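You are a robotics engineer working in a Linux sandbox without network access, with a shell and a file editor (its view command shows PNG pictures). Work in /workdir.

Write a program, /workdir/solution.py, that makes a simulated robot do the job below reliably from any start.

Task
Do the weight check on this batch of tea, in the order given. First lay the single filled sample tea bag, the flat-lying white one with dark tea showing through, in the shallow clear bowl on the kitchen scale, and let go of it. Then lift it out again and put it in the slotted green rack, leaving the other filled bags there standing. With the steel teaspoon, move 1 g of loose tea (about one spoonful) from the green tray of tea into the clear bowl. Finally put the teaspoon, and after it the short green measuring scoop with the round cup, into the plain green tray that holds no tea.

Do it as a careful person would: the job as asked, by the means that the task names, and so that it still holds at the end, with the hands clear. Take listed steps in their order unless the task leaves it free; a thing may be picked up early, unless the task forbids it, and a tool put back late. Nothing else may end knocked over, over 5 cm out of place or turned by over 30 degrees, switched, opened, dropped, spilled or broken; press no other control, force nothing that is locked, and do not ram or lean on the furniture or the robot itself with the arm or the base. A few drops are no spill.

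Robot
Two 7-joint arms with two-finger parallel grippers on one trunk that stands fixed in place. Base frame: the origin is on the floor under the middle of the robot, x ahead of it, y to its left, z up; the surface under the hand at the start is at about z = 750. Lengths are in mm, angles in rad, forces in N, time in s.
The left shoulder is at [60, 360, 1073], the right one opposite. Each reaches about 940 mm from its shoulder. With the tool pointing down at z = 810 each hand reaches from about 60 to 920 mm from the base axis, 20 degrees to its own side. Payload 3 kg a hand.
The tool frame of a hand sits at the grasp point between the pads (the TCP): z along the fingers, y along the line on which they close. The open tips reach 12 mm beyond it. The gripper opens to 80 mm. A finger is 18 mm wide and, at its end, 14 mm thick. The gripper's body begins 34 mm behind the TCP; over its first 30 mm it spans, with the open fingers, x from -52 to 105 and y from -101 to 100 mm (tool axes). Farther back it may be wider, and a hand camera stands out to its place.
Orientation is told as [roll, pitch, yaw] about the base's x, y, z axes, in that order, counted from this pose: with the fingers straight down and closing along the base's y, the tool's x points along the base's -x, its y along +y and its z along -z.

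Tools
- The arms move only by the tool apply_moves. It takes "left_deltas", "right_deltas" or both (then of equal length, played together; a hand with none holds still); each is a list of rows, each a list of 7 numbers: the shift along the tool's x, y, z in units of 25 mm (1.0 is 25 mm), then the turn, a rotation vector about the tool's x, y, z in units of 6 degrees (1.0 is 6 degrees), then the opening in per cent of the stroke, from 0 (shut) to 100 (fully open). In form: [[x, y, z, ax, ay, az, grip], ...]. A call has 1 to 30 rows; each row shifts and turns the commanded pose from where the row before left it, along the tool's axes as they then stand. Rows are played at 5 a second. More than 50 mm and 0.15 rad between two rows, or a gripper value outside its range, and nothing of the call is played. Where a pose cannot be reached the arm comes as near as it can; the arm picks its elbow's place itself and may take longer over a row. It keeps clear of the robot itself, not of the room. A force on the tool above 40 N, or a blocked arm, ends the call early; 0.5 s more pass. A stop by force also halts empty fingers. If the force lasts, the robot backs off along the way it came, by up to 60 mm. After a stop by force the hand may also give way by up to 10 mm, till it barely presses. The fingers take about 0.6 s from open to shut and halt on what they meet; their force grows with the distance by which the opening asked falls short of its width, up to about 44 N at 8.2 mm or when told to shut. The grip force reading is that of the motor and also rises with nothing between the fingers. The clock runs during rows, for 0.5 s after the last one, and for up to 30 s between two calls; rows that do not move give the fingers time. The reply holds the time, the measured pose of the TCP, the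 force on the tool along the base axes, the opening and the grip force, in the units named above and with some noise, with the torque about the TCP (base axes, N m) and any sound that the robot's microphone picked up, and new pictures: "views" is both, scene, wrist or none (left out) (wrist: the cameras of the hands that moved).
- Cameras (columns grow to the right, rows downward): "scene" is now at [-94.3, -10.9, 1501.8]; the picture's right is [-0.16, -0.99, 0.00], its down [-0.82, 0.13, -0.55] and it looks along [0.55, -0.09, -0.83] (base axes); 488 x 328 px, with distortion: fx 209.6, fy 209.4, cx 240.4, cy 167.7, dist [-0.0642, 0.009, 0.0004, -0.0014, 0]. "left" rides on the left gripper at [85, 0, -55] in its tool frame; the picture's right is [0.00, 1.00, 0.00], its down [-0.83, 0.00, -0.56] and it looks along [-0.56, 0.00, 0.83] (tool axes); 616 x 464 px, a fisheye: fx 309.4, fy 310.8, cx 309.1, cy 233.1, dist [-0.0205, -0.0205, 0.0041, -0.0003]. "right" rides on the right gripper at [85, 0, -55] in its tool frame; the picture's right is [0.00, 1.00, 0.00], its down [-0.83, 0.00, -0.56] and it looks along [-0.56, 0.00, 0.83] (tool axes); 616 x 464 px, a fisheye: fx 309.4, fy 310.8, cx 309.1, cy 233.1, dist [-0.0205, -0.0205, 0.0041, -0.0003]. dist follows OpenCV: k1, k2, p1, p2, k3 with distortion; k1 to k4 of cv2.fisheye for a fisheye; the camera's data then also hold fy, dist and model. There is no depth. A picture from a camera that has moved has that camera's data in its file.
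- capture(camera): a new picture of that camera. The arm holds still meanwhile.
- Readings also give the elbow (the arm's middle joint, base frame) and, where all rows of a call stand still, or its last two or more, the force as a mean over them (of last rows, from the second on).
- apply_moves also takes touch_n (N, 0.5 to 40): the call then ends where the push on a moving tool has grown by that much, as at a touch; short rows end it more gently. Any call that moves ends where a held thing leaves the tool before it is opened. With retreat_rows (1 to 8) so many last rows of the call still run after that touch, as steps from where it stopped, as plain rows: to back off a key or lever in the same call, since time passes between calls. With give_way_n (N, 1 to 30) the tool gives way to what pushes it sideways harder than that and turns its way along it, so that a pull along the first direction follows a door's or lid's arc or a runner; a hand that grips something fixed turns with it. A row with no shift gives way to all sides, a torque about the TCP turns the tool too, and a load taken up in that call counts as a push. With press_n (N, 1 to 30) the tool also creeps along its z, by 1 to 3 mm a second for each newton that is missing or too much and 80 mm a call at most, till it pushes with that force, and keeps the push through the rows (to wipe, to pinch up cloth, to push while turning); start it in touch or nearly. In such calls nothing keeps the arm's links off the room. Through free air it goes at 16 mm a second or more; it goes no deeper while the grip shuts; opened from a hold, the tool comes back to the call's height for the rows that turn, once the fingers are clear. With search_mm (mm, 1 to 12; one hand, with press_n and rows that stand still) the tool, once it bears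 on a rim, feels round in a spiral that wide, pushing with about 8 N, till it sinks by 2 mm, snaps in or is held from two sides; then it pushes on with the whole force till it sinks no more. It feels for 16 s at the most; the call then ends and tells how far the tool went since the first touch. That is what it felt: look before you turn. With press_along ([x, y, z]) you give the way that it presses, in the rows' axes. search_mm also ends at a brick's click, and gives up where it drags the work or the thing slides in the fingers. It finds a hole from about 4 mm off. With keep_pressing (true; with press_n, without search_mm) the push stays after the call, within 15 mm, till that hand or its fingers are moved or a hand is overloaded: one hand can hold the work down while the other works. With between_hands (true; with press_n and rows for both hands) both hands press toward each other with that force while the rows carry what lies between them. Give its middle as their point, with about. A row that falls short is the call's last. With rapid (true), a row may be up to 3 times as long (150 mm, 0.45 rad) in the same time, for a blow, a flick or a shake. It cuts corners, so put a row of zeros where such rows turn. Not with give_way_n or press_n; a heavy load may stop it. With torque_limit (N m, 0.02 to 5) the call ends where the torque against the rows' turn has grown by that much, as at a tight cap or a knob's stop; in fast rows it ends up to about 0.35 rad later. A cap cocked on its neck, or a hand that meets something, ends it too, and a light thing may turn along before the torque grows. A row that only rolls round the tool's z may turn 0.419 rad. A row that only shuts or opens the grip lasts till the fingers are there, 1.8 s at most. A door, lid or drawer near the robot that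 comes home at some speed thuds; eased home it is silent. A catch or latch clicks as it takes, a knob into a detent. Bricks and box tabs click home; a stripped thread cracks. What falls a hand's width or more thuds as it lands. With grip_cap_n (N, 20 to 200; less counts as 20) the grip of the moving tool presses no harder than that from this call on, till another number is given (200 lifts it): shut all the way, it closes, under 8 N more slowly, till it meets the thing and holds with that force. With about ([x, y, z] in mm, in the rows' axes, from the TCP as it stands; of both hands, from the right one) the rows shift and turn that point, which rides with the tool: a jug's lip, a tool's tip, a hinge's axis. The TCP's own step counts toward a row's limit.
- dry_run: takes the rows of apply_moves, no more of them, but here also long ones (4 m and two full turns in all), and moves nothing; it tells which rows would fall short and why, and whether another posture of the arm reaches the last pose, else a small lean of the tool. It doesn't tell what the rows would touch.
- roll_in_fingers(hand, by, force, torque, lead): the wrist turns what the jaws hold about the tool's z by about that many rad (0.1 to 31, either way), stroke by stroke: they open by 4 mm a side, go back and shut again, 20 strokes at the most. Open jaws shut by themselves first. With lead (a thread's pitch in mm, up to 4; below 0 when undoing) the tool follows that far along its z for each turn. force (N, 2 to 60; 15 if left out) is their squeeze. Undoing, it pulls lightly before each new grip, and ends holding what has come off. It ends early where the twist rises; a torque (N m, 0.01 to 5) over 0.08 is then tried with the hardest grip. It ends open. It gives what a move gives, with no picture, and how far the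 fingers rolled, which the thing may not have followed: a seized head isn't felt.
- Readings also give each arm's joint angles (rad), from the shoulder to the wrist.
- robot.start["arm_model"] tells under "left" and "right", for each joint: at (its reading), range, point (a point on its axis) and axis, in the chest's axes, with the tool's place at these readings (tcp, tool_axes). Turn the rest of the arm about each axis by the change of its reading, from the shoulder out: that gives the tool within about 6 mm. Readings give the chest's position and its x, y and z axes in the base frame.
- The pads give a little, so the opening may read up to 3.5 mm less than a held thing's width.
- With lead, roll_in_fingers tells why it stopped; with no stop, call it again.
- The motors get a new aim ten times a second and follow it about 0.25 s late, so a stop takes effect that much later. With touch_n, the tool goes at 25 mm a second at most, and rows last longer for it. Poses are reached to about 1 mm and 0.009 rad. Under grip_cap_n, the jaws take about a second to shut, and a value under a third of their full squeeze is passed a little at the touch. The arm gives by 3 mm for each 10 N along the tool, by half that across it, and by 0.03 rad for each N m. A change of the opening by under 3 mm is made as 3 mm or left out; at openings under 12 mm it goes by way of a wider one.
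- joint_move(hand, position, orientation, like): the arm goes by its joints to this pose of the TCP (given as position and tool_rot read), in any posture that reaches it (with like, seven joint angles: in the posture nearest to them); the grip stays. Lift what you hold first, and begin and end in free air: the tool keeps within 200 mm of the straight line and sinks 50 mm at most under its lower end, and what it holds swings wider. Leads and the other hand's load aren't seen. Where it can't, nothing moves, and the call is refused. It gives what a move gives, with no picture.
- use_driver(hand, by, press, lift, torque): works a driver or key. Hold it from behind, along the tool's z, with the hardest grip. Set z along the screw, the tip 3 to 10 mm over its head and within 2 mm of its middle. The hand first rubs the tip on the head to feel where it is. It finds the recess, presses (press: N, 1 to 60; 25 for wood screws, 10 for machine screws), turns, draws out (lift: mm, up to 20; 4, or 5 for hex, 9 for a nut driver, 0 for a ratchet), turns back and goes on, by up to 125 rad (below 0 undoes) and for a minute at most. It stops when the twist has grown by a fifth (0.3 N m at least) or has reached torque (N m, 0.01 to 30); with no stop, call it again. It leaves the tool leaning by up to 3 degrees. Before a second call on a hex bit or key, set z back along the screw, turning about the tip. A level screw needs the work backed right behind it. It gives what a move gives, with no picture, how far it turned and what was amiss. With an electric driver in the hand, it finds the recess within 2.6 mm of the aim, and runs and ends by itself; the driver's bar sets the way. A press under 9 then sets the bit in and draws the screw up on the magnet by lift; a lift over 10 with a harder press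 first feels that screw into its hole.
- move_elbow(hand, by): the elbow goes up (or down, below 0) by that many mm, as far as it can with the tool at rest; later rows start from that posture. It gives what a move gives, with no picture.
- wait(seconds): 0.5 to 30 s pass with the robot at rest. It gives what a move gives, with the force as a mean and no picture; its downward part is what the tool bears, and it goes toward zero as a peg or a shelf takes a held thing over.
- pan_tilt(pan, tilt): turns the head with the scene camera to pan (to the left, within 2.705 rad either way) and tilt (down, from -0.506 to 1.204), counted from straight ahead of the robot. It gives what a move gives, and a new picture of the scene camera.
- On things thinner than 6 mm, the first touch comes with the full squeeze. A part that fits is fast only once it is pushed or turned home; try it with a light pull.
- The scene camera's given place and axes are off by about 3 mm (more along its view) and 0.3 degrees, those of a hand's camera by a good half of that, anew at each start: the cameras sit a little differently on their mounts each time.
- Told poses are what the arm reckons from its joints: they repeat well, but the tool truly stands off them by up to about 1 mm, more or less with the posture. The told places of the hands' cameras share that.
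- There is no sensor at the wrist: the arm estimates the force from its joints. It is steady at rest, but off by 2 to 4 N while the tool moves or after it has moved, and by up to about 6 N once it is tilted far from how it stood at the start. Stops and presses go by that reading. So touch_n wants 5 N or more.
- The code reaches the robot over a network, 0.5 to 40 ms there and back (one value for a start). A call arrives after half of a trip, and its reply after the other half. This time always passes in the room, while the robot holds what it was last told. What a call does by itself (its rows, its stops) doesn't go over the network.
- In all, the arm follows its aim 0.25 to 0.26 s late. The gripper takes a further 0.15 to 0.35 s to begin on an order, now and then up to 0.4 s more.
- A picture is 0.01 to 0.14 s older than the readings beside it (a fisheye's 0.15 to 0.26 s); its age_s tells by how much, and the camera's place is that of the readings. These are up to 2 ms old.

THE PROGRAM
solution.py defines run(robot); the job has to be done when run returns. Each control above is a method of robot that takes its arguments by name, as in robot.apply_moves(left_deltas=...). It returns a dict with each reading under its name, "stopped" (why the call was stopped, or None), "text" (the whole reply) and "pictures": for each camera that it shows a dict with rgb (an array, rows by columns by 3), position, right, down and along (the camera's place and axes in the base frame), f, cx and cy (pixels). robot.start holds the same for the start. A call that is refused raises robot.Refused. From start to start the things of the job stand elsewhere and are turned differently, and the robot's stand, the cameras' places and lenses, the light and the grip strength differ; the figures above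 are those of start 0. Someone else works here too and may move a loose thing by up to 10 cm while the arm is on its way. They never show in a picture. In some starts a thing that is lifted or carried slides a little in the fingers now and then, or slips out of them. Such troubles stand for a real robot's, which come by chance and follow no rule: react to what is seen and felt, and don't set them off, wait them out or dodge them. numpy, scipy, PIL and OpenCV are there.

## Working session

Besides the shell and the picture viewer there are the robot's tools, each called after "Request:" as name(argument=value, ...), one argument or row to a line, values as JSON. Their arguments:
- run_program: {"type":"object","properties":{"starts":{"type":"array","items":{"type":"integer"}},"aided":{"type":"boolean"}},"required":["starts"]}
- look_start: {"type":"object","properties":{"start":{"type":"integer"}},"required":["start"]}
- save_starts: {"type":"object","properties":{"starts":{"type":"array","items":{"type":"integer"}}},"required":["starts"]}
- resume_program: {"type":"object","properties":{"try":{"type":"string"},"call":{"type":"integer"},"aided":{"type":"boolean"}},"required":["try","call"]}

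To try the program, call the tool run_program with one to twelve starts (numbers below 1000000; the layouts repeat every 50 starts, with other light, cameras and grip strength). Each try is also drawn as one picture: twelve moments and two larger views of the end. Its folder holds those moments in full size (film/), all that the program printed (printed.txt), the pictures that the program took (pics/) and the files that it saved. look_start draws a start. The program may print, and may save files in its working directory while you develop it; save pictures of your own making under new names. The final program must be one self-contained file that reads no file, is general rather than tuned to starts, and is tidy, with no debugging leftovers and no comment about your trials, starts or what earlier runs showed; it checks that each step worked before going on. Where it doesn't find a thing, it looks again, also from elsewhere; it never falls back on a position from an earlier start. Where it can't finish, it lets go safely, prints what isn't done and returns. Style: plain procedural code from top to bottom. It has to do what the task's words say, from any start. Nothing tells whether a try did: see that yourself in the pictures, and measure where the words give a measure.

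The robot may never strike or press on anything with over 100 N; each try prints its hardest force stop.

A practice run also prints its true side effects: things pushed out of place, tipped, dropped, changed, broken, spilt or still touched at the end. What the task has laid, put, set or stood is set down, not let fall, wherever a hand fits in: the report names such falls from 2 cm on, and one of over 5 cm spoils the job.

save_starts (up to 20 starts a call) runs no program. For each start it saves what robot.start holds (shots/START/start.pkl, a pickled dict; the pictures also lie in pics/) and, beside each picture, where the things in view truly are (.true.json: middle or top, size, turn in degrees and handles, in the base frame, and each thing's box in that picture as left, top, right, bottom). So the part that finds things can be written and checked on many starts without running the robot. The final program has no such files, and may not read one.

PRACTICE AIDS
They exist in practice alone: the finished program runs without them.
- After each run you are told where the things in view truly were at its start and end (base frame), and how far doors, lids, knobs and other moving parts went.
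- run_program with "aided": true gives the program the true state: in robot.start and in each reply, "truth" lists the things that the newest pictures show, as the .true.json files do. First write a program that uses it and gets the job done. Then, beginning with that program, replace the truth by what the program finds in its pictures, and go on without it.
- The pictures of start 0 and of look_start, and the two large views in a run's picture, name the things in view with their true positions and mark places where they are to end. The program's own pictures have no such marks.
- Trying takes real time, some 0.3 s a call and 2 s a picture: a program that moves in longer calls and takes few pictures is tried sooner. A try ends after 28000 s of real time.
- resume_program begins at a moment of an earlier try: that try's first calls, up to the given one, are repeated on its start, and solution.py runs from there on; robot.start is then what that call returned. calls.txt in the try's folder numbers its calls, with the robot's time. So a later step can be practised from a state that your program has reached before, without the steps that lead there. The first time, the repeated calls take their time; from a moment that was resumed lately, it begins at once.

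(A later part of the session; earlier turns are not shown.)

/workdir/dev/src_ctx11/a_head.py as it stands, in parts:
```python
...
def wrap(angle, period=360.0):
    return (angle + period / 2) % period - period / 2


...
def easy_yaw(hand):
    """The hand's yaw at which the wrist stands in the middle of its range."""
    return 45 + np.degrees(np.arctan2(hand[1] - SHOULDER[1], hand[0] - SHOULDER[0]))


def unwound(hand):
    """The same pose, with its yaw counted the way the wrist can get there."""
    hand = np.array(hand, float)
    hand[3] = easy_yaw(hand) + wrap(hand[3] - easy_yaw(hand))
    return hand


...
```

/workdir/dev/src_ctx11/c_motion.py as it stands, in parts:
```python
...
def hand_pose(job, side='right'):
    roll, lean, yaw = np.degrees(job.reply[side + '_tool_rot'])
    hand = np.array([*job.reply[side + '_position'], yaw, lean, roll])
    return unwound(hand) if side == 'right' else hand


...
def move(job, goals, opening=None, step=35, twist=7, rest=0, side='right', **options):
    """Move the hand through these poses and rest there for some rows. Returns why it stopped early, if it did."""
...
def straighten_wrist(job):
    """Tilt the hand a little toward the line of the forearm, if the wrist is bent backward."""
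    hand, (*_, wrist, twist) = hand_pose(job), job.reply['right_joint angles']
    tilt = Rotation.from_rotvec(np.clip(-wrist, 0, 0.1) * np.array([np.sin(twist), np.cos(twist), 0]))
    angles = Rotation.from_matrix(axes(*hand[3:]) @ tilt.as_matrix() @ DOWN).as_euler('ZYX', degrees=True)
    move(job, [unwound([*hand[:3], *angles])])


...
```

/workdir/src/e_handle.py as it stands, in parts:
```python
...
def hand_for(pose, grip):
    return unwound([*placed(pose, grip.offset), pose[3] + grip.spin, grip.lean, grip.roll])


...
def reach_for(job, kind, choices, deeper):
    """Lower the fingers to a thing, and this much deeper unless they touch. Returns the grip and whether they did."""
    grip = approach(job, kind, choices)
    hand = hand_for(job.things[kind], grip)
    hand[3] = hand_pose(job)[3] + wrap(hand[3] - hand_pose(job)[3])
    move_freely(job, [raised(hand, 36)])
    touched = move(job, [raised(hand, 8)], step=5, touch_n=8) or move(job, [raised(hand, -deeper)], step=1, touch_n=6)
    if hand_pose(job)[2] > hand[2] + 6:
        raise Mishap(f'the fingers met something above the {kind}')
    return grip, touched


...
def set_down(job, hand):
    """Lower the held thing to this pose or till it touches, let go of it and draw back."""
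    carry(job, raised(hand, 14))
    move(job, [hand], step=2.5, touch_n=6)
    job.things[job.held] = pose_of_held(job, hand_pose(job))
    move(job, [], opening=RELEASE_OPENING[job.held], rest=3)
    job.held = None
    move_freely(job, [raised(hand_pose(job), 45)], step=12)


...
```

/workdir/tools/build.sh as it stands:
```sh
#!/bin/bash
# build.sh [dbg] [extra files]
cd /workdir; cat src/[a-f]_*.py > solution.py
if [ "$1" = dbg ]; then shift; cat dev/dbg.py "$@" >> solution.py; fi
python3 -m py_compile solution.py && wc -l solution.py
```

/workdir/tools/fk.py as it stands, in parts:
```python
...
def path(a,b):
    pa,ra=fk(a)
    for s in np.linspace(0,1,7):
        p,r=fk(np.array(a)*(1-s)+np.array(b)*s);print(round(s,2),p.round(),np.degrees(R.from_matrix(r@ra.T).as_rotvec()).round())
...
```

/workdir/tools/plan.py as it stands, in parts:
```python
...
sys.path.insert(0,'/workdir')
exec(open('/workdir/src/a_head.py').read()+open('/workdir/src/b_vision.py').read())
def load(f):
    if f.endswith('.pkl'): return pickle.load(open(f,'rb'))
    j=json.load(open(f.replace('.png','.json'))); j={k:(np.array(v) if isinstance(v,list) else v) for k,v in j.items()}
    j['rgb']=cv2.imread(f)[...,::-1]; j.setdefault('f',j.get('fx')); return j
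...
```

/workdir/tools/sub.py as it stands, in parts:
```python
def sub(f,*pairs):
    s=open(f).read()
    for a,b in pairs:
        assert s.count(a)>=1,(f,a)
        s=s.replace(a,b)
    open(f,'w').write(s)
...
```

```bash
cd /workdir; python3 - <<'E'
import sys; sys.path.insert(0,'tools')
from sub import sub
sub('src/a_head.py',
('''def unwound(hand):
    """The same pose, with its yaw counted the way the wrist can get there."""
    hand = np.array(hand, float)
    hand[3] = easy_yaw(hand) + wrap(hand[3] - easy_yaw(hand))
    return hand
''','''def counted_from(yaw, hand):
    """The same pose, with its yaw within half a turn of this one."""
    return np.array([*hand[:3], yaw + wrap(hand[3] - yaw), *hand[4:]], float)


def unwound(hand):
    """The same pose, with its yaw counted the way the wrist can get there."""
    return counted_from(easy_yaw(hand), hand)
'''))
sub('src/c_motion.py',
('''    roll, lean, yaw = np.degrees(job.reply[side + '_tool_rot'])
    hand = np.array([*job.reply[side + '_position'], yaw, lean, roll])
    return unwound(hand) if side == 'right' else hand
''','''    """The hand's pose now, with its yaw counted the way the joints have turned."""
    roll, lean, yaw = np.degrees(job.reply[side + '_tool_rot'])
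    trunk, _, shoulder, _, forearm, _, twist = np.degrees(job.reply[side + '_joint angles'])
    return counted_from(trunk + shoulder - forearm - twist, [*job.reply[side + '_position'], yaw, lean, roll])
'''),
("move(job, [unwound([*hand[:3], *angles])])","move(job, [counted_from(hand[3], [*hand[:3], *angles])])"))
sub('src/e_handle.py',
('''    hand = hand_for(job.things[kind], grip)
    hand[3] = hand_pose(job)[3] + wrap(hand[3] - hand_pose(job)[3])
''','''    hand = counted_from(hand_pose(job)[3], hand_for(job.things[kind], grip))
'''),
("    move(job, [hand], step=2.5, touch_n=6)","    move(job, [counted_from(hand_pose(job)[3], hand)], step=2.5, touch_n=6)"))
E
grep -n "unwound\|hand_pose(job)" src/*.py | cut -c1-170; python3 - <<'E'
import pickle,glob
d=pickle.load(open(glob.glob('/workdir/shots/*/start.pkl')[0],'rb')); print(d['arm_model']['right']['range'], d['left_joint angles'])
E
```

```text
src/a_head.py:221:def unwound(hand):
src/c_motion.py:63:    start, goal = hand_pose(job), unwound(goal)
src/c_motion.py:96:        change_posture(job, hand_pose(job), like)
src/c_motion.py:101:    hand, (*_, wrist, twist) = hand_pose(job), job.reply['right_joint angles']
src/c_motion.py:111:            move(job, [raised(hand_pose(job), max(0, TABLE + 120 - hand_pose(job)[2]))])
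src/c_motion.py:115:        move(job, [raised(hand_pose(job), 1040 - hand_pose(job)[2])])
src/c_motion.py:120:    rows = rows_along(hand_pose(job), [raised(goal, 80), goal], job.opening['right'], 150, 30)
src/e_handle.py:43:    return unwound([*placed(pose, grip.offset), pose[3] + grip.spin, grip.lean, grip.roll])
src/e_handle.py:113:    hand = counted_from(hand_pose(job)[3], hand_for(job.things[kind], grip))
src/e_handle.py:116:    if hand_pose(job)[2] > hand[2] + 6:
src/e_handle.py:126:    stopped = move(job, [hand_pose(job) + [*shift, 0, 0, 0, 0] for shift in way], step=8)
src/e_handle.py:131:    move_freely(job, [raised(hand_pose(job), 45)], step=8)
src/e_handle.py:141:    start, body = hand_pose(job), np.vstack([HAND, finger_points(job.reply['right_opening']), job.load])
src/e_handle.py:152:        move(job, [raised(hand_pose(job), 1.2)])
src/e_handle.py:155:    job.held, job.grip, job.source, job.origin = kind, grip, hand_pose(job), job.things.pop(kind)
src/e_handle.py:172:    start = hand_pose(job)
src/e_handle.py:193:        hand = unwound([*target, container[3] + spin, lean, roll])
src/e_handle.py:210:    move(job, [counted_from(hand_pose(job)[3], hand)], step=2.5, touch_n=6)
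src/e_handle.py:211:    job.things[job.held] = pose_of_held(job, hand_pose(job))
src/e_handle.py:214:    move_freely(job, [raised(hand_pose(job), 45)], step=12)
src/f_steps.py:60:        hand = unwound([0, 0, height, pose[3] + job.grip.spin, lean, roll])
src/f_steps.py:119:        return unwound([*(tip - axes(*angles) @ job.tip), *angles])
src/f_steps.py:136:        picture, hand = look(job), hand_pose(job)
src/f_steps.py:382:        job.things[job.held] = pose_of_held(job, hand_pose(job))
src/f_steps.py:385:    if hand_pose(job)[2] < TABLE + 120:
src/f_steps.py:386:        move(job, [raised(hand_pose(job), 40)], step=15)
[[-2.86234, 2.86234], [-1.72788, 1.72788], [-2.86234, 2.86234], [0.10472, 3.03687], [-2.86234, 2.86234], [-0.57596, 3.12414], [-3.64774, 2.07694]] [0.464, -0.08, 0.138, 2.232, 0.014, 0.988, 0.595]
```

```bash
cd /workdir; tools/build.sh dbg
```

```text
1378 solution.py
```

Request:
run_program(
  starts=[38,88,138,83,82,132,85,86,87,89,80,81],
  aided=true,
)

```text
start 38: the program ran to its end; ended at 736 s after 529 calls; force stops 0; side effects: teaspoon was dropped, not set down; teaspoon was let fall 9 cm into its place; picture: runs/085_start38/film.png
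truly, at the start (base frame, mm): sample tea bag middle [490.0, 17.0, 757.0], turned -90.0 degrees; weighing bowl middle [629.0, -364.0, 801.0], turned -90.0 degrees; slotted rack middle [701.0, 215.0, 781.0], turned -90.0 degrees; teaspoon middle [432.0, -128.0, 757.0], turned 74.0 degrees; tea tray middle [702.0, -180.0, 780.0], turned -88.0 degrees; bright green tray middle [691.0, -14.0, 780.0], turned -87.0 degrees; measuring scoop middle [444.0, -301.0, 763.0], turned -152.0 degrees; filled tea bag middle [603.0, 123.0, 825.0], turned -89.0 degrees; filled tea bag middle [623.0, 124.0, 825.0], turned -90.0 degrees; filled tea bag middle [640.0, 123.0, 824.0], turned -89.0 degrees; filled tea bag middle [610.0, 200.0, 825.0], turned -89.0 degrees; filled tea bag middle [627.0, 199.0, 826.0], turned -91.0 degrees; filled tea bag middle [657.0, 122.0, 826.0], turned -90.0 degrees; filled tea bag middle [647.0, 199.0, 824.0], turned -89.0 degrees; filled tea bag middle [678.0, 123.0, 825.0], turned -91.0 degrees; filled tea bag middle [665.0, 197.0, 825.0], turned -89.0 degrees
truly, at the end (base frame, mm): sample tea bag middle [540.0, 169.0, 781.0]; weighing bowl middle [630.0, -364.0, 801.0], turned -90.0 degrees; slotted rack middle [701.0, 215.0, 781.0], turned -90.0 degrees; teaspoon middle [391.0, -209.0, 758.0], turned -5.0 degrees; tea tray middle [702.0, -180.0, 780.0], turned -88.0 degrees; bright green tray middle [691.0, -14.0, 780.0], turned -87.0 degrees; measuring scoop middle [444.0, -301.0, 763.0], turned -152.0 degrees; power button middle [545.0, -331.0, 772.0], slid to -0.0 (shut 0.0, open 2.0); tare button middle [539.0, -351.0, 772.0], slid to -0.0 (shut 0.0, open 2.0); kitchen scale middle [606.0, -358.0, 766.0], turned -105.0 degrees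; empty tea bag middle [577.0, -506.0, 758.0]; empty tea bag middle [587.0, -516.0, 757.0]; empty tea bag middle [666.0, -515.0, 797.0]; pink basket middle [647.0, -512.0, 786.0], turned -91.0 degrees; bag bundle middle [695.0, -514.0, 798.0], turned -91.0 degrees; filled tea bag middle [617.0, 274.0, 826.0], turned -89.0 degrees
truly, parts that move: tare button slides from 0 (shut) to 2 (open) mm: -0 at the start, -0 to -0 on the way, -0 at the end; power button slides from 0 (shut) to 2 (open) mm: -0 at the start, -0 to -0 on the way, -0 at the end
dose_tea: stopped in row 8 (right hand): the held thing left the tool; the commanded pose is now the measured one
dose_tea: stopped in row 6 (right hand): the held thing left the tool; the commanded pose is now the measured one
dose_tea: the spoon cannot be found
dose_tea: the spoon cannot be found
dose_tea: the spoon cannot be found
dose_tea: the hand did not get there
dose_tea: the hand did not get there
dose_tea: the hand did not get there
dose_tea: the hand did not get there
dose_tea: the hand did not get there
dose_tea: the hand did not get there
dose_tea: the hand did not get there
not done: spoon 1 g of tea into the bowl; put the teaspoon in the plain tray; put the scoop in the plain tray

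start 88: the program ran to its end; ended at 471 s after 292 calls; force stops 0; side effects: none; picture: runs/085_start88/film.png
truly, at the start (base frame, mm): sample tea bag middle [490.0, 17.0, 757.0], turned -90.0 degrees; weighing bowl middle [629.0, -364.0, 801.0], turned -90.0 degrees; slotted rack middle [701.0, 215.0, 781.0], turned -90.0 degrees; teaspoon middle [432.0, -128.0, 757.0], turned 74.0 degrees; tea tray middle [702.0, -180.0, 780.0], turned -88.0 degrees; bright green tray middle [691.0, -14.0, 780.0], turned -87.0 degrees; measuring scoop middle [444.0, -301.0, 763.0], turned -152.0 degrees; filled tea bag middle [603.0, 123.0, 825.0], turned -89.0 degrees; filled tea bag middle [623.0, 124.0, 825.0], turned -90.0 degrees; filled tea bag middle [610.0, 200.0, 825.0], turned -89.0 degrees; filled tea bag middle [640.0, 123.0, 824.0], turned -89.0 degrees; filled tea bag middle [627.0, 199.0, 826.0], turned -91.0 degrees; filled tea bag middle [657.0, 122.0, 826.0], turned -90.0 degrees; filled tea bag middle [647.0, 199.0, 824.0], turned -89.0 degrees; filled tea bag middle [665.0, 197.0, 825.0], turned -89.0 degrees; filled tea bag middle [678.0, 123.0, 825.0], turned -91.0 degrees
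truly, at the end (base frame, mm): sample tea bag middle [549.0, 170.0, 782.0]; weighing bowl middle [630.0, -363.0, 801.0], turned -91.0 degrees; slotted rack middle [701.0, 216.0, 781.0], turned -90.0 degrees; teaspoon middle [720.0, -37.0, 761.0], turned 4.0 degrees; tea tray middle [702.0, -180.0, 780.0], turned -88.0 degrees; bright green tray middle [691.0, -14.0, 780.0], turned -87.0 degrees; measuring scoop middle [611.0, -25.0, 767.0], turned -122.0 degrees; power button middle [545.0, -331.0, 772.0], slid to -0.0 (shut 0.0, open 2.0); tare button middle [539.0, -351.0, 772.0], slid to -0.0 (shut 0.0, open 2.0); kitchen scale middle [606.0, -358.0, 766.0], turned -105.0 degrees; empty tea bag middle [576.0, -502.0, 756.0]; empty tea bag middle [577.0, -506.0, 758.0]; empty tea bag middle [587.0, -516.0, 757.0]; empty tea bag middle [666.0, -515.0, 797.0]; pink basket middle [647.0, -512.0, 786.0], turned -91.0 degrees; bag bundle middle [695.0, -514.0, 798.0], turned -91.0 degrees
truly, parts that move: tare button slides from 0 (shut) to 2 (open) mm: -0 at the start, -0 to -0 on the way, -0 at the end; power button slides from 0 (shut) to 2 (open) mm: -0 at the start, -0 to -0 on the way, -0 at the end
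tea in the bowl: about 1.01 g
done

start 138: the program ran to its end; ended at 522 s after 310 calls; force stops 0; side effects: none; picture: runs/085_start138/film.png
truly, at the start (base frame, mm): sample tea bag middle [490.0, 17.0, 757.0], turned -90.0 degrees; weighing bowl middle [629.0, -364.0, 801.0], turned -90.0 degrees; slotted rack middle [701.0, 215.0, 781.0], turned -90.0 degrees; teaspoon middle [432.0, -128.0, 757.0], turned 74.0 degrees; tea tray middle [702.0, -180.0, 780.0], turned -89.0 degrees; bright green tray middle [691.0, -14.0, 780.0], turned -87.0 degrees; measuring scoop middle [444.0, -301.0, 763.0], turned -152.0 degrees; filled tea bag middle [603.0, 123.0, 825.0], turned -89.0 degrees; tare button middle [539.0, -351.0, 772.0], slid to -0.0 (shut 0.0, open 2.0); filled tea bag middle [623.0, 123.0, 825.0], turned -90.0 degrees; power button middle [545.0, -331.0, 772.0], slid to -0.0 (shut 0.0, open 2.0); filled tea bag middle [640.0, 123.0, 824.0], turned -89.0 degrees; filled tea bag middle [610.0, 199.0, 825.0], turned -89.0 degrees; filled tea bag middle [657.0, 122.0, 826.0], turned -90.0 degrees; filled tea bag middle [627.0, 199.0, 826.0], turned -91.0 degrees; kitchen scale middle [606.0, -358.0, 766.0], turned -105.0 degrees
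truly, at the end (base frame, mm): sample tea bag middle [551.0, 166.0, 782.0]; weighing bowl middle [630.0, -365.0, 801.0], turned -90.0 degrees; slotted rack middle [701.0, 215.0, 781.0], turned -90.0 degrees; teaspoon middle [722.0, -37.0, 761.0], turned 3.0 degrees; tea tray middle [702.0, -180.0, 780.0], turned -89.0 degrees; bright green tray middle [691.0, -14.0, 780.0], turned -87.0 degrees; measuring scoop middle [610.0, -27.0, 767.0], turned -123.0 degrees; power button middle [545.0, -331.0, 772.0], slid to -0.0 (shut 0.0, open 2.0); tare button middle [539.0, -351.0, 772.0], slid to -0.0 (shut 0.0, open 2.0); kitchen scale middle [606.0, -358.0, 766.0], turned -105.0 degrees; empty tea bag middle [577.0, -507.0, 758.0]; empty tea bag middle [587.0, -516.0, 757.0]; empty tea bag middle [666.0, -516.0, 797.0]; pink basket middle [647.0, -513.0, 786.0], turned -91.0 degrees; bag bundle middle [695.0, -514.0, 798.0], turned -91.0 degrees; filled tea bag middle [617.0, 274.0, 826.0], turned -89.0 degrees
truly, parts that move: tare button slides from 0 (shut) to 2 (open) mm: -0 at the start, -0 to -0 on the way, -0 at the end; power button slides from 0 (shut) to 2 (open) mm: -0 at the start, -0 to -0 on the way, -0 at the end
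tea in the bowl: about 1.01 g
done

start 83: the program ran to its end; ended at 575 s after 351 calls; force stops 0; side effects: none; picture: runs/085_start83/film.png
truly, at the start (base frame, mm): sample tea bag middle [490.0, 17.0, 757.0], turned -90.0 degrees; weighing bowl middle [629.0, -364.0, 801.0], turned -90.0 degrees; slotted rack middle [701.0, 215.0, 781.0], turned -90.0 degrees; teaspoon middle [413.0, -201.0, 757.0], turned 89.0 degrees; tea tray middle [702.0, -180.0, 780.0], turned -88.0 degrees; bright green tray middle [691.0, -14.0, 780.0], turned -87.0 degrees; measuring scoop middle [433.0, -393.0, 763.0], turned -23.0 degrees; filled tea bag middle [603.0, 123.0, 825.0], turned -89.0 degrees; filled tea bag middle [623.0, 124.0, 825.0], turned -90.0 degrees; kitchen scale middle [606.0, -358.0, 766.0], turned -105.0 degrees; empty tea bag middle [576.0, -502.0, 756.0]; empty tea bag middle [577.0, -506.0, 758.0]; filled tea bag middle [640.0, 123.0, 824.0], turned -89.0 degrees; filled tea bag middle [610.0, 200.0, 825.0], turned -89.0 degrees; empty tea bag middle [587.0, -516.0, 757.0]; empty tea bag middle [666.0, -515.0, 797.0]
truly, at the end (base frame, mm): sample tea bag middle [546.0, 168.0, 781.0]; weighing bowl middle [629.0, -364.0, 801.0], turned -90.0 degrees; slotted rack middle [701.0, 216.0, 781.0], turned -90.0 degrees; teaspoon middle [717.0, -38.0, 761.0], turned 3.0 degrees; tea tray middle [702.0, -180.0, 780.0], turned -88.0 degrees; bright green tray middle [691.0, -14.0, 780.0], turned -87.0 degrees; measuring scoop middle [623.0, -7.0, 767.0], turned 57.0 degrees; power button middle [545.0, -331.0, 772.0], slid to -0.0 (shut 0.0, open 2.0); tare button middle [539.0, -351.0, 772.0], slid to -0.0 (shut 0.0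, open 2.0); kitchen scale middle [606.0, -358.0, 766.0], turned -105.0 degrees; empty tea bag middle [577.0, -507.0, 758.0]; empty tea bag middle [587.0, -516.0, 757.0]; empty tea bag middle [666.0, -515.0, 797.0]; pink basket middle [647.0, -513.0, 786.0], turned -91.0 degrees; bag bundle middle [695.0, -514.0, 798.0], turned -91.0 degrees; filled tea bag middle [617.0, 274.0, 826.0], turned -89.0 degrees
truly, parts that move: tare button slides from 0 (shut) to 2 (open) mm: -0 at the start, -0 to -0 on the way, -0 at the end; power button slides from 0 (shut) to 2 (open) mm: -0 at the start, -0 to -0 on the way, -0 at the end
tea in the bowl: about 1.01 g
done

start 82: the program ran to its end; ended at 562 s after 346 calls; force stops 0; side effects: none; picture: runs/085_start82/film.png
truly, at the start (base frame, mm): sample tea bag middle [540.0, 17.0, 757.0], turned -90.0 degrees; weighing bowl middle [679.0, -364.0, 801.0], turned -90.0 degrees; slotted rack middle [751.0, 215.0, 781.0], turned -90.0 degrees; teaspoon middle [531.0, -151.0, 757.0], turned -115.0 degrees; tea tray middle [752.0, -180.0, 780.0], turned -88.0 degrees; bright green tray middle [741.0, -14.0, 780.0], turned -87.0 degrees; measuring scoop middle [478.0, -278.0, 763.0], turned 88.0 degrees; filled tea bag middle [653.0, 123.0, 825.0], turned -89.0 degrees; filled tea bag middle [673.0, 124.0, 825.0], turned -90.0 degrees; filled tea bag middle [690.0, 123.0, 824.0], turned -89.0 degrees; filled tea bag middle [660.0, 200.0, 825.0], turned -89.0 degrees; filled tea bag middle [707.0, 122.0, 826.0], turned -90.0 degrees; filled tea bag middle [677.0, 199.0, 826.0], turned -91.0 degrees; filled tea bag middle [697.0, 199.0, 824.0], turned -89.0 degrees; filled tea bag middle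 [728.0, 123.0, 825.0], turned -91.0 degrees; filled tea bag middle [715.0, 197.0, 825.0], turned -89.0 degrees
truly, at the end (base frame, mm): sample tea bag middle [598.0, 165.0, 781.0]; weighing bowl middle [680.0, -364.0, 801.0], turned -90.0 degrees; slotted rack middle [751.0, 216.0, 781.0], turned -90.0 degrees; teaspoon middle [769.0, -37.0, 761.0], turned 3.0 degrees; tea tray middle [752.0, -180.0, 780.0], turned -88.0 degrees; bright green tray middle [741.0, -14.0, 780.0], turned -87.0 degrees; measuring scoop middle [672.0, -6.0, 767.0], turned 57.0 degrees; power button middle [595.0, -331.0, 772.0], slid to -0.0 (shut 0.0, open 2.0); tare button middle [589.0, -351.0, 772.0], slid to -0.0 (shut 0.0, open 2.0); kitchen scale middle [656.0, -358.0, 766.0], turned -105.0 degrees; empty tea bag middle [626.0, -502.0, 756.0]; empty tea bag middle [627.0, -506.0, 758.0]; empty tea bag middle [637.0, -516.0, 757.0]; pink basket middle [697.0, -512.0, 786.0], turned -91.0 degrees; empty tea bag middle [716.0, -515.0, 797.0]; bag bundle middle [745.0, -514.0, 798.0], turned -91.0 degrees
truly, parts that move: tare button slides from 0 (shut) to 2 (open) mm: -0 at the start, -0 to -0 on the way, -0 at the end; power button slides from 0 (shut) to 2 (open) mm: -0 at the start, -0 to -0 on the way, -0 at the end
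tea in the bowl: about 1.18 g
done

start 132: the program ran to its end; ended at 450 s after 286 calls; force stops 0; side effects: none; picture: runs/085_start132/film.png
truly, at the start (base frame, mm): sample tea bag middle [540.0, 17.0, 757.0], turned -90.0 degrees; weighing bowl middle [679.0, -364.0, 801.0], turned -90.0 degrees; slotted rack middle [751.0, 215.0, 781.0], turned -90.0 degrees; teaspoon middle [531.0, -151.0, 757.0], turned -115.0 degrees; tea tray middle [752.0, -180.0, 780.0], turned -89.0 degrees; bright green tray middle [741.0, -14.0, 780.0], turned -87.0 degrees; measuring scoop middle [478.0, -278.0, 763.0], turned 88.0 degrees; tare button middle [589.0, -351.0, 772.0], slid to -0.0 (shut 0.0, open 2.0); power button middle [595.0, -331.0, 772.0], slid to -0.0 (shut 0.0, open 2.0); kitchen scale middle [656.0, -358.0, 766.0], turned -105.0 degrees; filled tea bag middle [653.0, 123.0, 825.0], turned -89.0 degrees; filled tea bag middle [660.0, 199.0, 825.0], turned -89.0 degrees; filled tea bag middle [673.0, 123.0, 825.0], turned -90.0 degrees; filled tea bag middle [677.0, 198.0, 826.0], turned -91.0 degrees; filled tea bag middle [690.0, 123.0, 824.0], turned -89.0 degrees; empty tea bag middle [626.0, -502.0, 756.0]
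truly, at the end (base frame, mm): sample tea bag middle [601.0, 164.0, 784.0]; weighing bowl middle [679.0, -364.0, 801.0], turned -90.0 degrees; slotted rack middle [751.0, 215.0, 781.0], turned -90.0 degrees; teaspoon middle [771.0, -38.0, 761.0], turned 3.0 degrees; tea tray middle [752.0, -180.0, 780.0], turned -89.0 degrees; bright green tray middle [741.0, -14.0, 780.0], turned -87.0 degrees; measuring scoop middle [672.0, -5.0, 767.0], turned 43.0 degrees; power button middle [595.0, -331.0, 772.0], slid to -0.0 (shut 0.0, open 2.0); tare button middle [589.0, -351.0, 772.0], slid to -0.0 (shut 0.0, open 2.0); kitchen scale middle [656.0, -358.0, 766.0], turned -105.0 degrees; empty tea bag middle [626.0, -502.0, 756.0]; empty tea bag middle [627.0, -507.0, 758.0]; empty tea bag middle [637.0, -516.0, 757.0]; pink basket middle [697.0, -513.0, 786.0], turned -91.0 degrees; empty tea bag middle [716.0, -516.0, 797.0]; bag bundle middle [745.0, -514.0, 798.0], turned -91.0 degrees
truly, parts that move: tare button slides from 0 (shut) to 2 (open) mm: -0 at the start, -0 to -0 on the way, -0 at the end; power button slides from 0 (shut) to 2 (open) mm: -0 at the start, -0 to -0 on the way, -0 at the end
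tea in the bowl: about 0.92 g
done

start 85: the program ran to its end; ended at 564 s after 343 calls; force stops 0; side effects: none; picture: runs/085_start85/film.png
truly, at the start (base frame, mm): sample tea bag middle [490.0, 67.0, 757.0], turned -90.0 degrees; weighing bowl middle [629.0, -314.0, 801.0], turned -90.0 degrees; slotted rack middle [701.0, 265.0, 781.0], turned -90.0 degrees; teaspoon middle [455.0, -129.0, 757.0], turned -125.0 degrees; tea tray middle [702.0, -130.0, 780.0], turned -88.0 degrees; bright green tray middle [691.0, 36.0, 780.0], turned -87.0 degrees; measuring scoop middle [435.0, -466.0, 763.0], turned -58.0 degrees; filled tea bag middle [640.0, 173.0, 824.0], turned -89.0 degrees; filled tea bag middle [623.0, 174.0, 825.0], turned -90.0 degrees; filled tea bag middle [657.0, 172.0, 826.0], turned -90.0 degrees; filled tea bag middle [603.0, 173.0, 825.0], turned -89.0 degrees; filled tea bag middle [678.0, 173.0, 825.0], turned -91.0 degrees; filled tea bag middle [695.0, 173.0, 825.0], turned -90.0 degrees; filled tea bag middle [717.0, 174.0, 824.0], turned -91.0 degrees; filled tea bag middle [734.0, 171.0, 827.0], turned -91.0 degrees; filled tea bag middle [751.0, 173.0, 828.0], turned -90.0 degrees
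truly, at the end (base frame, mm): sample tea bag middle [543.0, 217.0, 781.0]; weighing bowl middle [629.0, -314.0, 801.0], turned -90.0 degrees; slotted rack middle [701.0, 266.0, 781.0], turned -90.0 degrees; teaspoon middle [722.0, 14.0, 761.0], turned 1.0 degrees; tea tray middle [702.0, -130.0, 780.0], turned -88.0 degrees; bright green tray middle [691.0, 36.0, 780.0], turned -87.0 degrees; measuring scoop middle [620.0, 34.0, 767.0], turned 3.0 degrees; tare button middle [539.0, -301.0, 772.0], slid to -0.0 (shut 0.0, open 2.0); power button middle [545.0, -281.0, 772.0], slid to -0.0 (shut 0.0, open 2.0); kitchen scale middle [606.0, -308.0, 766.0], turned -105.0 degrees; empty tea bag middle [576.0, -452.0, 756.0]; empty tea bag middle [577.0, -456.0, 758.0]; empty tea bag middle [587.0, -466.0, 757.0]; empty tea bag middle [666.0, -465.0, 797.0]; pink basket middle [647.0, -462.0, 786.0], turned -91.0 degrees; bag bundle middle [695.0, -464.0, 798.0], turned -91.0 degrees
truly, parts that move: tare button slides from 0 (shut) to 2 (open) mm: -0 at the start, -0 to -0 on the way, -0 at the end; power button slides from 0 (shut) to 2 (open) mm: -0 at the start, -0 to -0 on the way, -0 at the end
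tea in the bowl: about 1.01 g
done

start 86: the program ran to its end; ended at 509 s after 321 calls; force stops 0; side effects: none; picture: runs/085_start86/film.png
truly, at the start (base frame, mm): sample tea bag middle [490.0, 17.0, 757.0], turned -90.0 degrees; weighing bowl middle [629.0, -364.0, 801.0], turned -90.0 degrees; slotted rack middle [701.0, 215.0, 781.0], turned -90.0 degrees; teaspoon middle [481.0, -178.0, 757.0], turned 97.0 degrees; tea tray middle [702.0, -180.0, 780.0], turned -89.0 degrees; bright green tray middle [691.0, -14.0, 780.0], turned -87.0 degrees; measuring scoop middle [435.0, -332.0, 763.0], turned 165.0 degrees; filled tea bag middle [603.0, 123.0, 825.0], turned -89.0 degrees; filled tea bag middle [623.0, 123.0, 825.0], turned -90.0 degrees; filled tea bag middle [640.0, 123.0, 824.0], turned -89.0 degrees; filled tea bag middle [657.0, 122.0, 826.0], turned -90.0 degrees; filled tea bag middle [610.0, 199.0, 825.0], turned -89.0 degrees; filled tea bag middle [678.0, 123.0, 825.0], turned -91.0 degrees; filled tea bag middle [627.0, 199.0, 826.0], turned -91.0 degrees; tare button middle [539.0, -351.0, 772.0], slid to -0.0 (shut 0.0, open 2.0); power button middle [545.0, -331.0, 772.0], slid to -0.0 (shut 0.0, open 2.0)
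truly, at the end (base frame, mm): sample tea bag middle [546.0, 166.0, 782.0]; weighing bowl middle [629.0, -364.0, 801.0], turned -90.0 degrees; slotted rack middle [701.0, 215.0, 781.0], turned -90.0 degrees; teaspoon middle [741.0, -17.0, 761.0], turned 9.0 degrees; tea tray middle [702.0, -180.0, 780.0], turned -89.0 degrees; bright green tray middle [691.0, -14.0, 780.0], turned -87.0 degrees; measuring scoop middle [610.0, -25.0, 767.0], turned -123.0 degrees; power button middle [545.0, -331.0, 772.0], slid to -0.0 (shut 0.0, open 2.0); tare button middle [539.0, -351.0, 772.0], slid to -0.0 (shut 0.0, open 2.0); kitchen scale middle [606.0, -358.0, 766.0], turned -105.0 degrees; empty tea bag middle [577.0, -507.0, 758.0]; empty tea bag middle [587.0, -516.0, 757.0]; empty tea bag middle [666.0, -516.0, 797.0]; pink basket middle [647.0, -513.0, 786.0], turned -91.0 degrees; bag bundle middle [695.0, -514.0, 798.0], turned -91.0 degrees; filled tea bag middle [617.0, 274.0, 826.0], turned -89.0 degrees
truly, parts that move: tare button slides from 0 (shut) to 2 (open) mm: -0 at the start, -0 to -0 on the way, -0 at the end; power button slides from 0 (shut) to 2 (open) mm: -0 at the start, -0 to -0 on the way, -0 at the end
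tea in the bowl: about 1.01 g
done

start 87: the program ran to its end; ended at 578 s after 350 calls; force stops 0; side effects: none; picture: runs/085_start87/film.png
truly, at the start (base frame, mm): sample tea bag middle [540.0, 117.0, 757.0], turned -90.0 degrees; weighing bowl middle [679.0, -264.0, 801.0], turned -90.0 degrees; slotted rack middle [751.0, 315.0, 781.0], turned -90.0 degrees; teaspoon middle [504.0, -59.0, 757.0], turned 173.0 degrees; tea tray middle [752.0, -80.0, 780.0], turned -88.0 degrees; bright green tray middle [741.0, 86.0, 780.0], turned -87.0 degrees; measuring scoop middle [480.0, -273.0, 763.0], turned 123.0 degrees; filled tea bag middle [653.0, 223.0, 825.0], turned -89.0 degrees; filled tea bag middle [673.0, 224.0, 825.0], turned -90.0 degrees; filled tea bag middle [660.0, 300.0, 825.0], turned -89.0 degrees; filled tea bag middle [677.0, 299.0, 826.0], turned -91.0 degrees; filled tea bag middle [690.0, 223.0, 824.0], turned -89.0 degrees; filled tea bag middle [697.0, 299.0, 824.0], turned -89.0 degrees; filled tea bag middle [707.0, 222.0, 826.0], turned -90.0 degrees; filled tea bag middle [715.0, 297.0, 825.0], turned -89.0 degrees; filled tea bag middle [728.0, 223.0, 825.0], turned -91.0 degrees
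truly, at the end (base frame, mm): sample tea bag middle [582.0, 271.0, 781.0]; weighing bowl middle [679.0, -264.0, 801.0], turned -90.0 degrees; slotted rack middle [751.0, 315.0, 781.0], turned -90.0 degrees; teaspoon middle [755.0, 60.0, 761.0], turned 2.0 degrees; tea tray middle [752.0, -80.0, 780.0], turned -88.0 degrees; bright green tray middle [745.0, 87.0, 780.0], turned -87.0 degrees; measuring scoop middle [660.0, 78.0, 767.0], turned -141.0 degrees; tare button middle [589.0, -251.0, 772.0], slid to -0.0 (shut 0.0, open 2.0); power button middle [595.0, -231.0, 772.0], slid to -0.0 (shut 0.0, open 2.0); kitchen scale middle [656.0, -258.0, 766.0], turned -105.0 degrees; empty tea bag middle [626.0, -402.0, 756.0]; empty tea bag middle [627.0, -406.0, 758.0]; empty tea bag middle [637.0, -416.0, 757.0]; pink basket middle [697.0, -412.0, 786.0], turned -91.0 degrees; empty tea bag middle [716.0, -415.0, 797.0]; bag bundle middle [745.0, -414.0, 798.0], turned -91.0 degrees
truly, parts that move: tare button slides from 0 (shut) to 2 (open) mm: -0 at the start, -0 to -0 on the way, -0 at the end; power button slides from 0 (shut) to 2 (open) mm: -0 at the start, -0 to -0 on the way, -0 at the end
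lay_bag_in_bowl: the bag has not stayed where it was put in the bowl
tea in the bowl: about 1.01 g
done

start 89: the program ran to its end; ended at 431 s after 264 calls; force stops 0; side effects: none; picture: runs/085_start89/film.png
truly, at the start (base frame, mm): sample tea bag middle [540.0, 67.0, 757.0], turned -90.0 degrees; weighing bowl middle [679.0, -314.0, 801.0], turned -90.0 degrees; slotted rack middle [751.0, 265.0, 781.0], turned -90.0 degrees; teaspoon middle [511.0, -61.0, 757.0], turned 30.0 degrees; tea tray middle [752.0, -130.0, 780.0], turned -88.0 degrees; bright green tray middle [741.0, 36.0, 780.0], turned -87.0 degrees; measuring scoop middle [475.0, -253.0, 763.0], turned -55.0 degrees; filled tea bag middle [653.0, 173.0, 825.0], turned -89.0 degrees; filled tea bag middle [673.0, 174.0, 825.0], turned -90.0 degrees; filled tea bag middle [660.0, 250.0, 825.0], turned -89.0 degrees; tare button middle [589.0, -301.0, 772.0], slid to -0.0 (shut 0.0, open 2.0); filled tea bag middle [690.0, 173.0, 824.0], turned -89.0 degrees; filled tea bag middle [677.0, 249.0, 826.0], turned -91.0 degrees; power button middle [595.0, -281.0, 772.0], slid to -0.0 (shut 0.0, open 2.0); filled tea bag middle [707.0, 172.0, 826.0], turned -90.0 degrees; filled tea bag middle [697.0, 249.0, 824.0], turned -89.0 degrees
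truly, at the end (base frame, mm): sample tea bag middle [591.0, 215.0, 781.0]; weighing bowl middle [679.0, -312.0, 801.0], turned -91.0 degrees; slotted rack middle [751.0, 266.0, 781.0], turned -90.0 degrees; teaspoon middle [772.0, 10.0, 761.0], turned 2.0 degrees; tea tray middle [752.0, -130.0, 780.0], turned -88.0 degrees; bright green tray middle [741.0, 36.0, 780.0], turned -87.0 degrees; measuring scoop middle [658.0, 23.0, 767.0], turned -124.0 degrees; tare button middle [589.0, -301.0, 772.0], slid to -0.0 (shut 0.0, open 2.0); power button middle [595.0, -281.0, 772.0], slid to -0.0 (shut 0.0, open 2.0); kitchen scale middle [656.0, -308.0, 766.0], turned -105.0 degrees; empty tea bag middle [627.0, -456.0, 758.0]; empty tea bag middle [637.0, -466.0, 757.0]; pink basket middle [697.0, -462.0, 786.0], turned -91.0 degrees; empty tea bag middle [716.0, -465.0, 797.0]; bag bundle middle [745.0, -464.0, 798.0], turned -91.0 degrees; filled tea bag middle [667.0, 324.0, 826.0], turned -89.0 degrees
truly, parts that move: tare button slides from 0 (shut) to 2 (open) mm: -0 at the start, -0 to -0 on the way, -0 at the end; power button slides from 0 (shut) to 2 (open) mm: -0 at the start, -0 to -0 on the way, -0 at the end
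tea in the bowl: about 1.01 g
done

start 80: the program ran to its end; ended at 628 s after 377 calls; force stops 0; side effects: none; picture: runs/085_start80/film.png
truly, at the start (base frame, mm): sample tea bag middle [490.0, 117.0, 757.0], turned -90.0 degrees; weighing bowl middle [629.0, -264.0, 801.0], turned -90.0 degrees; slotted rack middle [701.0, 315.0, 781.0], turned -90.0 degrees; teaspoon middle [436.0, -58.0, 757.0], turned 131.0 degrees; tea tray middle [702.0, -80.0, 780.0], turned -89.0 degrees; bright green tray middle [691.0, 86.0, 780.0], turned -87.0 degrees; measuring scoop middle [438.0, -246.0, 763.0], turned -137.0 degrees; filled tea bag middle [623.0, 223.0, 825.0], turned -90.0 degrees; filled tea bag middle [640.0, 223.0, 824.0], turned -89.0 degrees; filled tea bag middle [603.0, 223.0, 825.0], turned -89.0 degrees; filled tea bag middle [627.0, 299.0, 826.0], turned -91.0 degrees; filled tea bag middle [610.0, 299.0, 825.0], turned -89.0 degrees; filled tea bag middle [657.0, 222.0, 826.0], turned -90.0 degrees; filled tea bag middle [648.0, 299.0, 824.0], turned -89.0 degrees; filled tea bag middle [665.0, 297.0, 825.0], turned -89.0 degrees; filled tea bag middle [678.0, 223.0, 825.0], turned -91.0 degrees
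truly, at the end (base frame, mm): sample tea bag middle [544.0, 265.0, 782.0]; weighing bowl middle [630.0, -265.0, 801.0], turned -90.0 degrees; slotted rack middle [701.0, 315.0, 781.0], turned -90.0 degrees; teaspoon middle [720.0, 61.0, 761.0], turned 3.0 degrees; tea tray middle [702.0, -80.0, 780.0], turned -89.0 degrees; bright green tray middle [691.0, 86.0, 780.0], turned -87.0 degrees; measuring scoop middle [617.0, 69.0, 767.0], turned -75.0 degrees; tare button middle [539.0, -251.0, 772.0], slid to -0.0 (shut 0.0, open 2.0); power button middle [545.0, -231.0, 772.0], slid to -0.0 (shut 0.0, open 2.0); kitchen scale middle [606.0, -258.0, 766.0], turned -105.0 degrees; empty tea bag middle [576.0, -402.0, 756.0]; empty tea bag middle [577.0, -407.0, 758.0]; empty tea bag middle [587.0, -416.0, 757.0]; empty tea bag middle [666.0, -416.0, 797.0]; pink basket middle [647.0, -413.0, 786.0], turned -91.0 degrees; bag bundle middle [695.0, -414.0, 798.0], turned -91.0 degrees
truly, parts that move: power button slides from 0 (shut) to 2 (open) mm: -0 at the start, -0 to -0 on the way, -0 at the end; tare button slides from 0 (shut) to 2 (open) mm: -0 at the start, -0 to -0 on the way, -0 at the end
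tea in the bowl: about 1.01 g
done

start 81: the program ran to its end; ended at 497 s after 297 calls; force stops 0; side effects: none; picture: runs/085_start81/film.png
truly, at the start (base frame, mm): sample tea bag middle [540.0, 117.0, 757.0], turned -90.0 degrees; weighing bowl middle [679.0, -264.0, 801.0], turned -90.0 degrees; slotted rack middle [751.0, 315.0, 781.0], turned -90.0 degrees; teaspoon middle [530.0, -72.0, 757.0], turned 98.0 degrees; tea tray middle [752.0, -80.0, 780.0], turned -88.0 degrees; bright green tray middle [741.0, 86.0, 780.0], turned -87.0 degrees; measuring scoop middle [475.0, -341.0, 763.0], turned 177.0 degrees; tare button middle [589.0, -251.0, 772.0], slid to -0.0 (shut 0.0, open 2.0); power button middle [595.0, -231.0, 772.0], slid to -0.0 (shut 0.0, open 2.0); kitchen scale middle [656.0, -258.0, 766.0], turned -105.0 degrees; filled tea bag middle [653.0, 223.0, 825.0], turned -89.0 degrees; filled tea bag middle [673.0, 224.0, 825.0], turned -90.0 degrees; empty tea bag middle [626.0, -402.0, 756.0]; empty tea bag middle [627.0, -406.0, 758.0]; filled tea bag middle [690.0, 223.0, 824.0], turned -89.0 degrees; empty tea bag middle [617.0, -408.0, 754.0]
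truly, at the end (base frame, mm): sample tea bag middle [583.0, 272.0, 781.0]; weighing bowl middle [679.0, -264.0, 801.0], turned -90.0 degrees; slotted rack middle [751.0, 316.0, 781.0], turned -90.0 degrees; teaspoon middle [761.0, 62.0, 761.0], turned 3.0 degrees; tea tray middle [752.0, -80.0, 780.0], turned -88.0 degrees; bright green tray middle [741.0, 86.0, 780.0], turned -87.0 degrees; measuring scoop middle [663.0, 90.0, 767.0], turned 39.0 degrees; tare button middle [589.0, -251.0, 772.0], slid to -0.0 (shut 0.0, open 2.0); power button middle [595.0, -231.0, 772.0], slid to -0.0 (shut 0.0, open 2.0); kitchen scale middle [656.0, -258.0, 766.0], turned -105.0 degrees; empty tea bag middle [626.0, -402.0, 756.0]; empty tea bag middle [627.0, -406.0, 758.0]; empty tea bag middle [637.0, -416.0, 757.0]; pink basket middle [697.0, -412.0, 786.0], turned -91.0 degrees; empty tea bag middle [716.0, -415.0, 797.0]; bag bundle middle [745.0, -414.0, 798.0], turned -91.0 degrees
truly, parts that move: tare button slides from 0 (shut) to 2 (open) mm: -0 at the start, -0 to -0 on the way, -0 at the end; power button slides from 0 (shut) to 2 (open) mm: -0 at the start, -0 to -0 on the way, -0 at the end
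tea in the bowl: about 1.01 g
done
```

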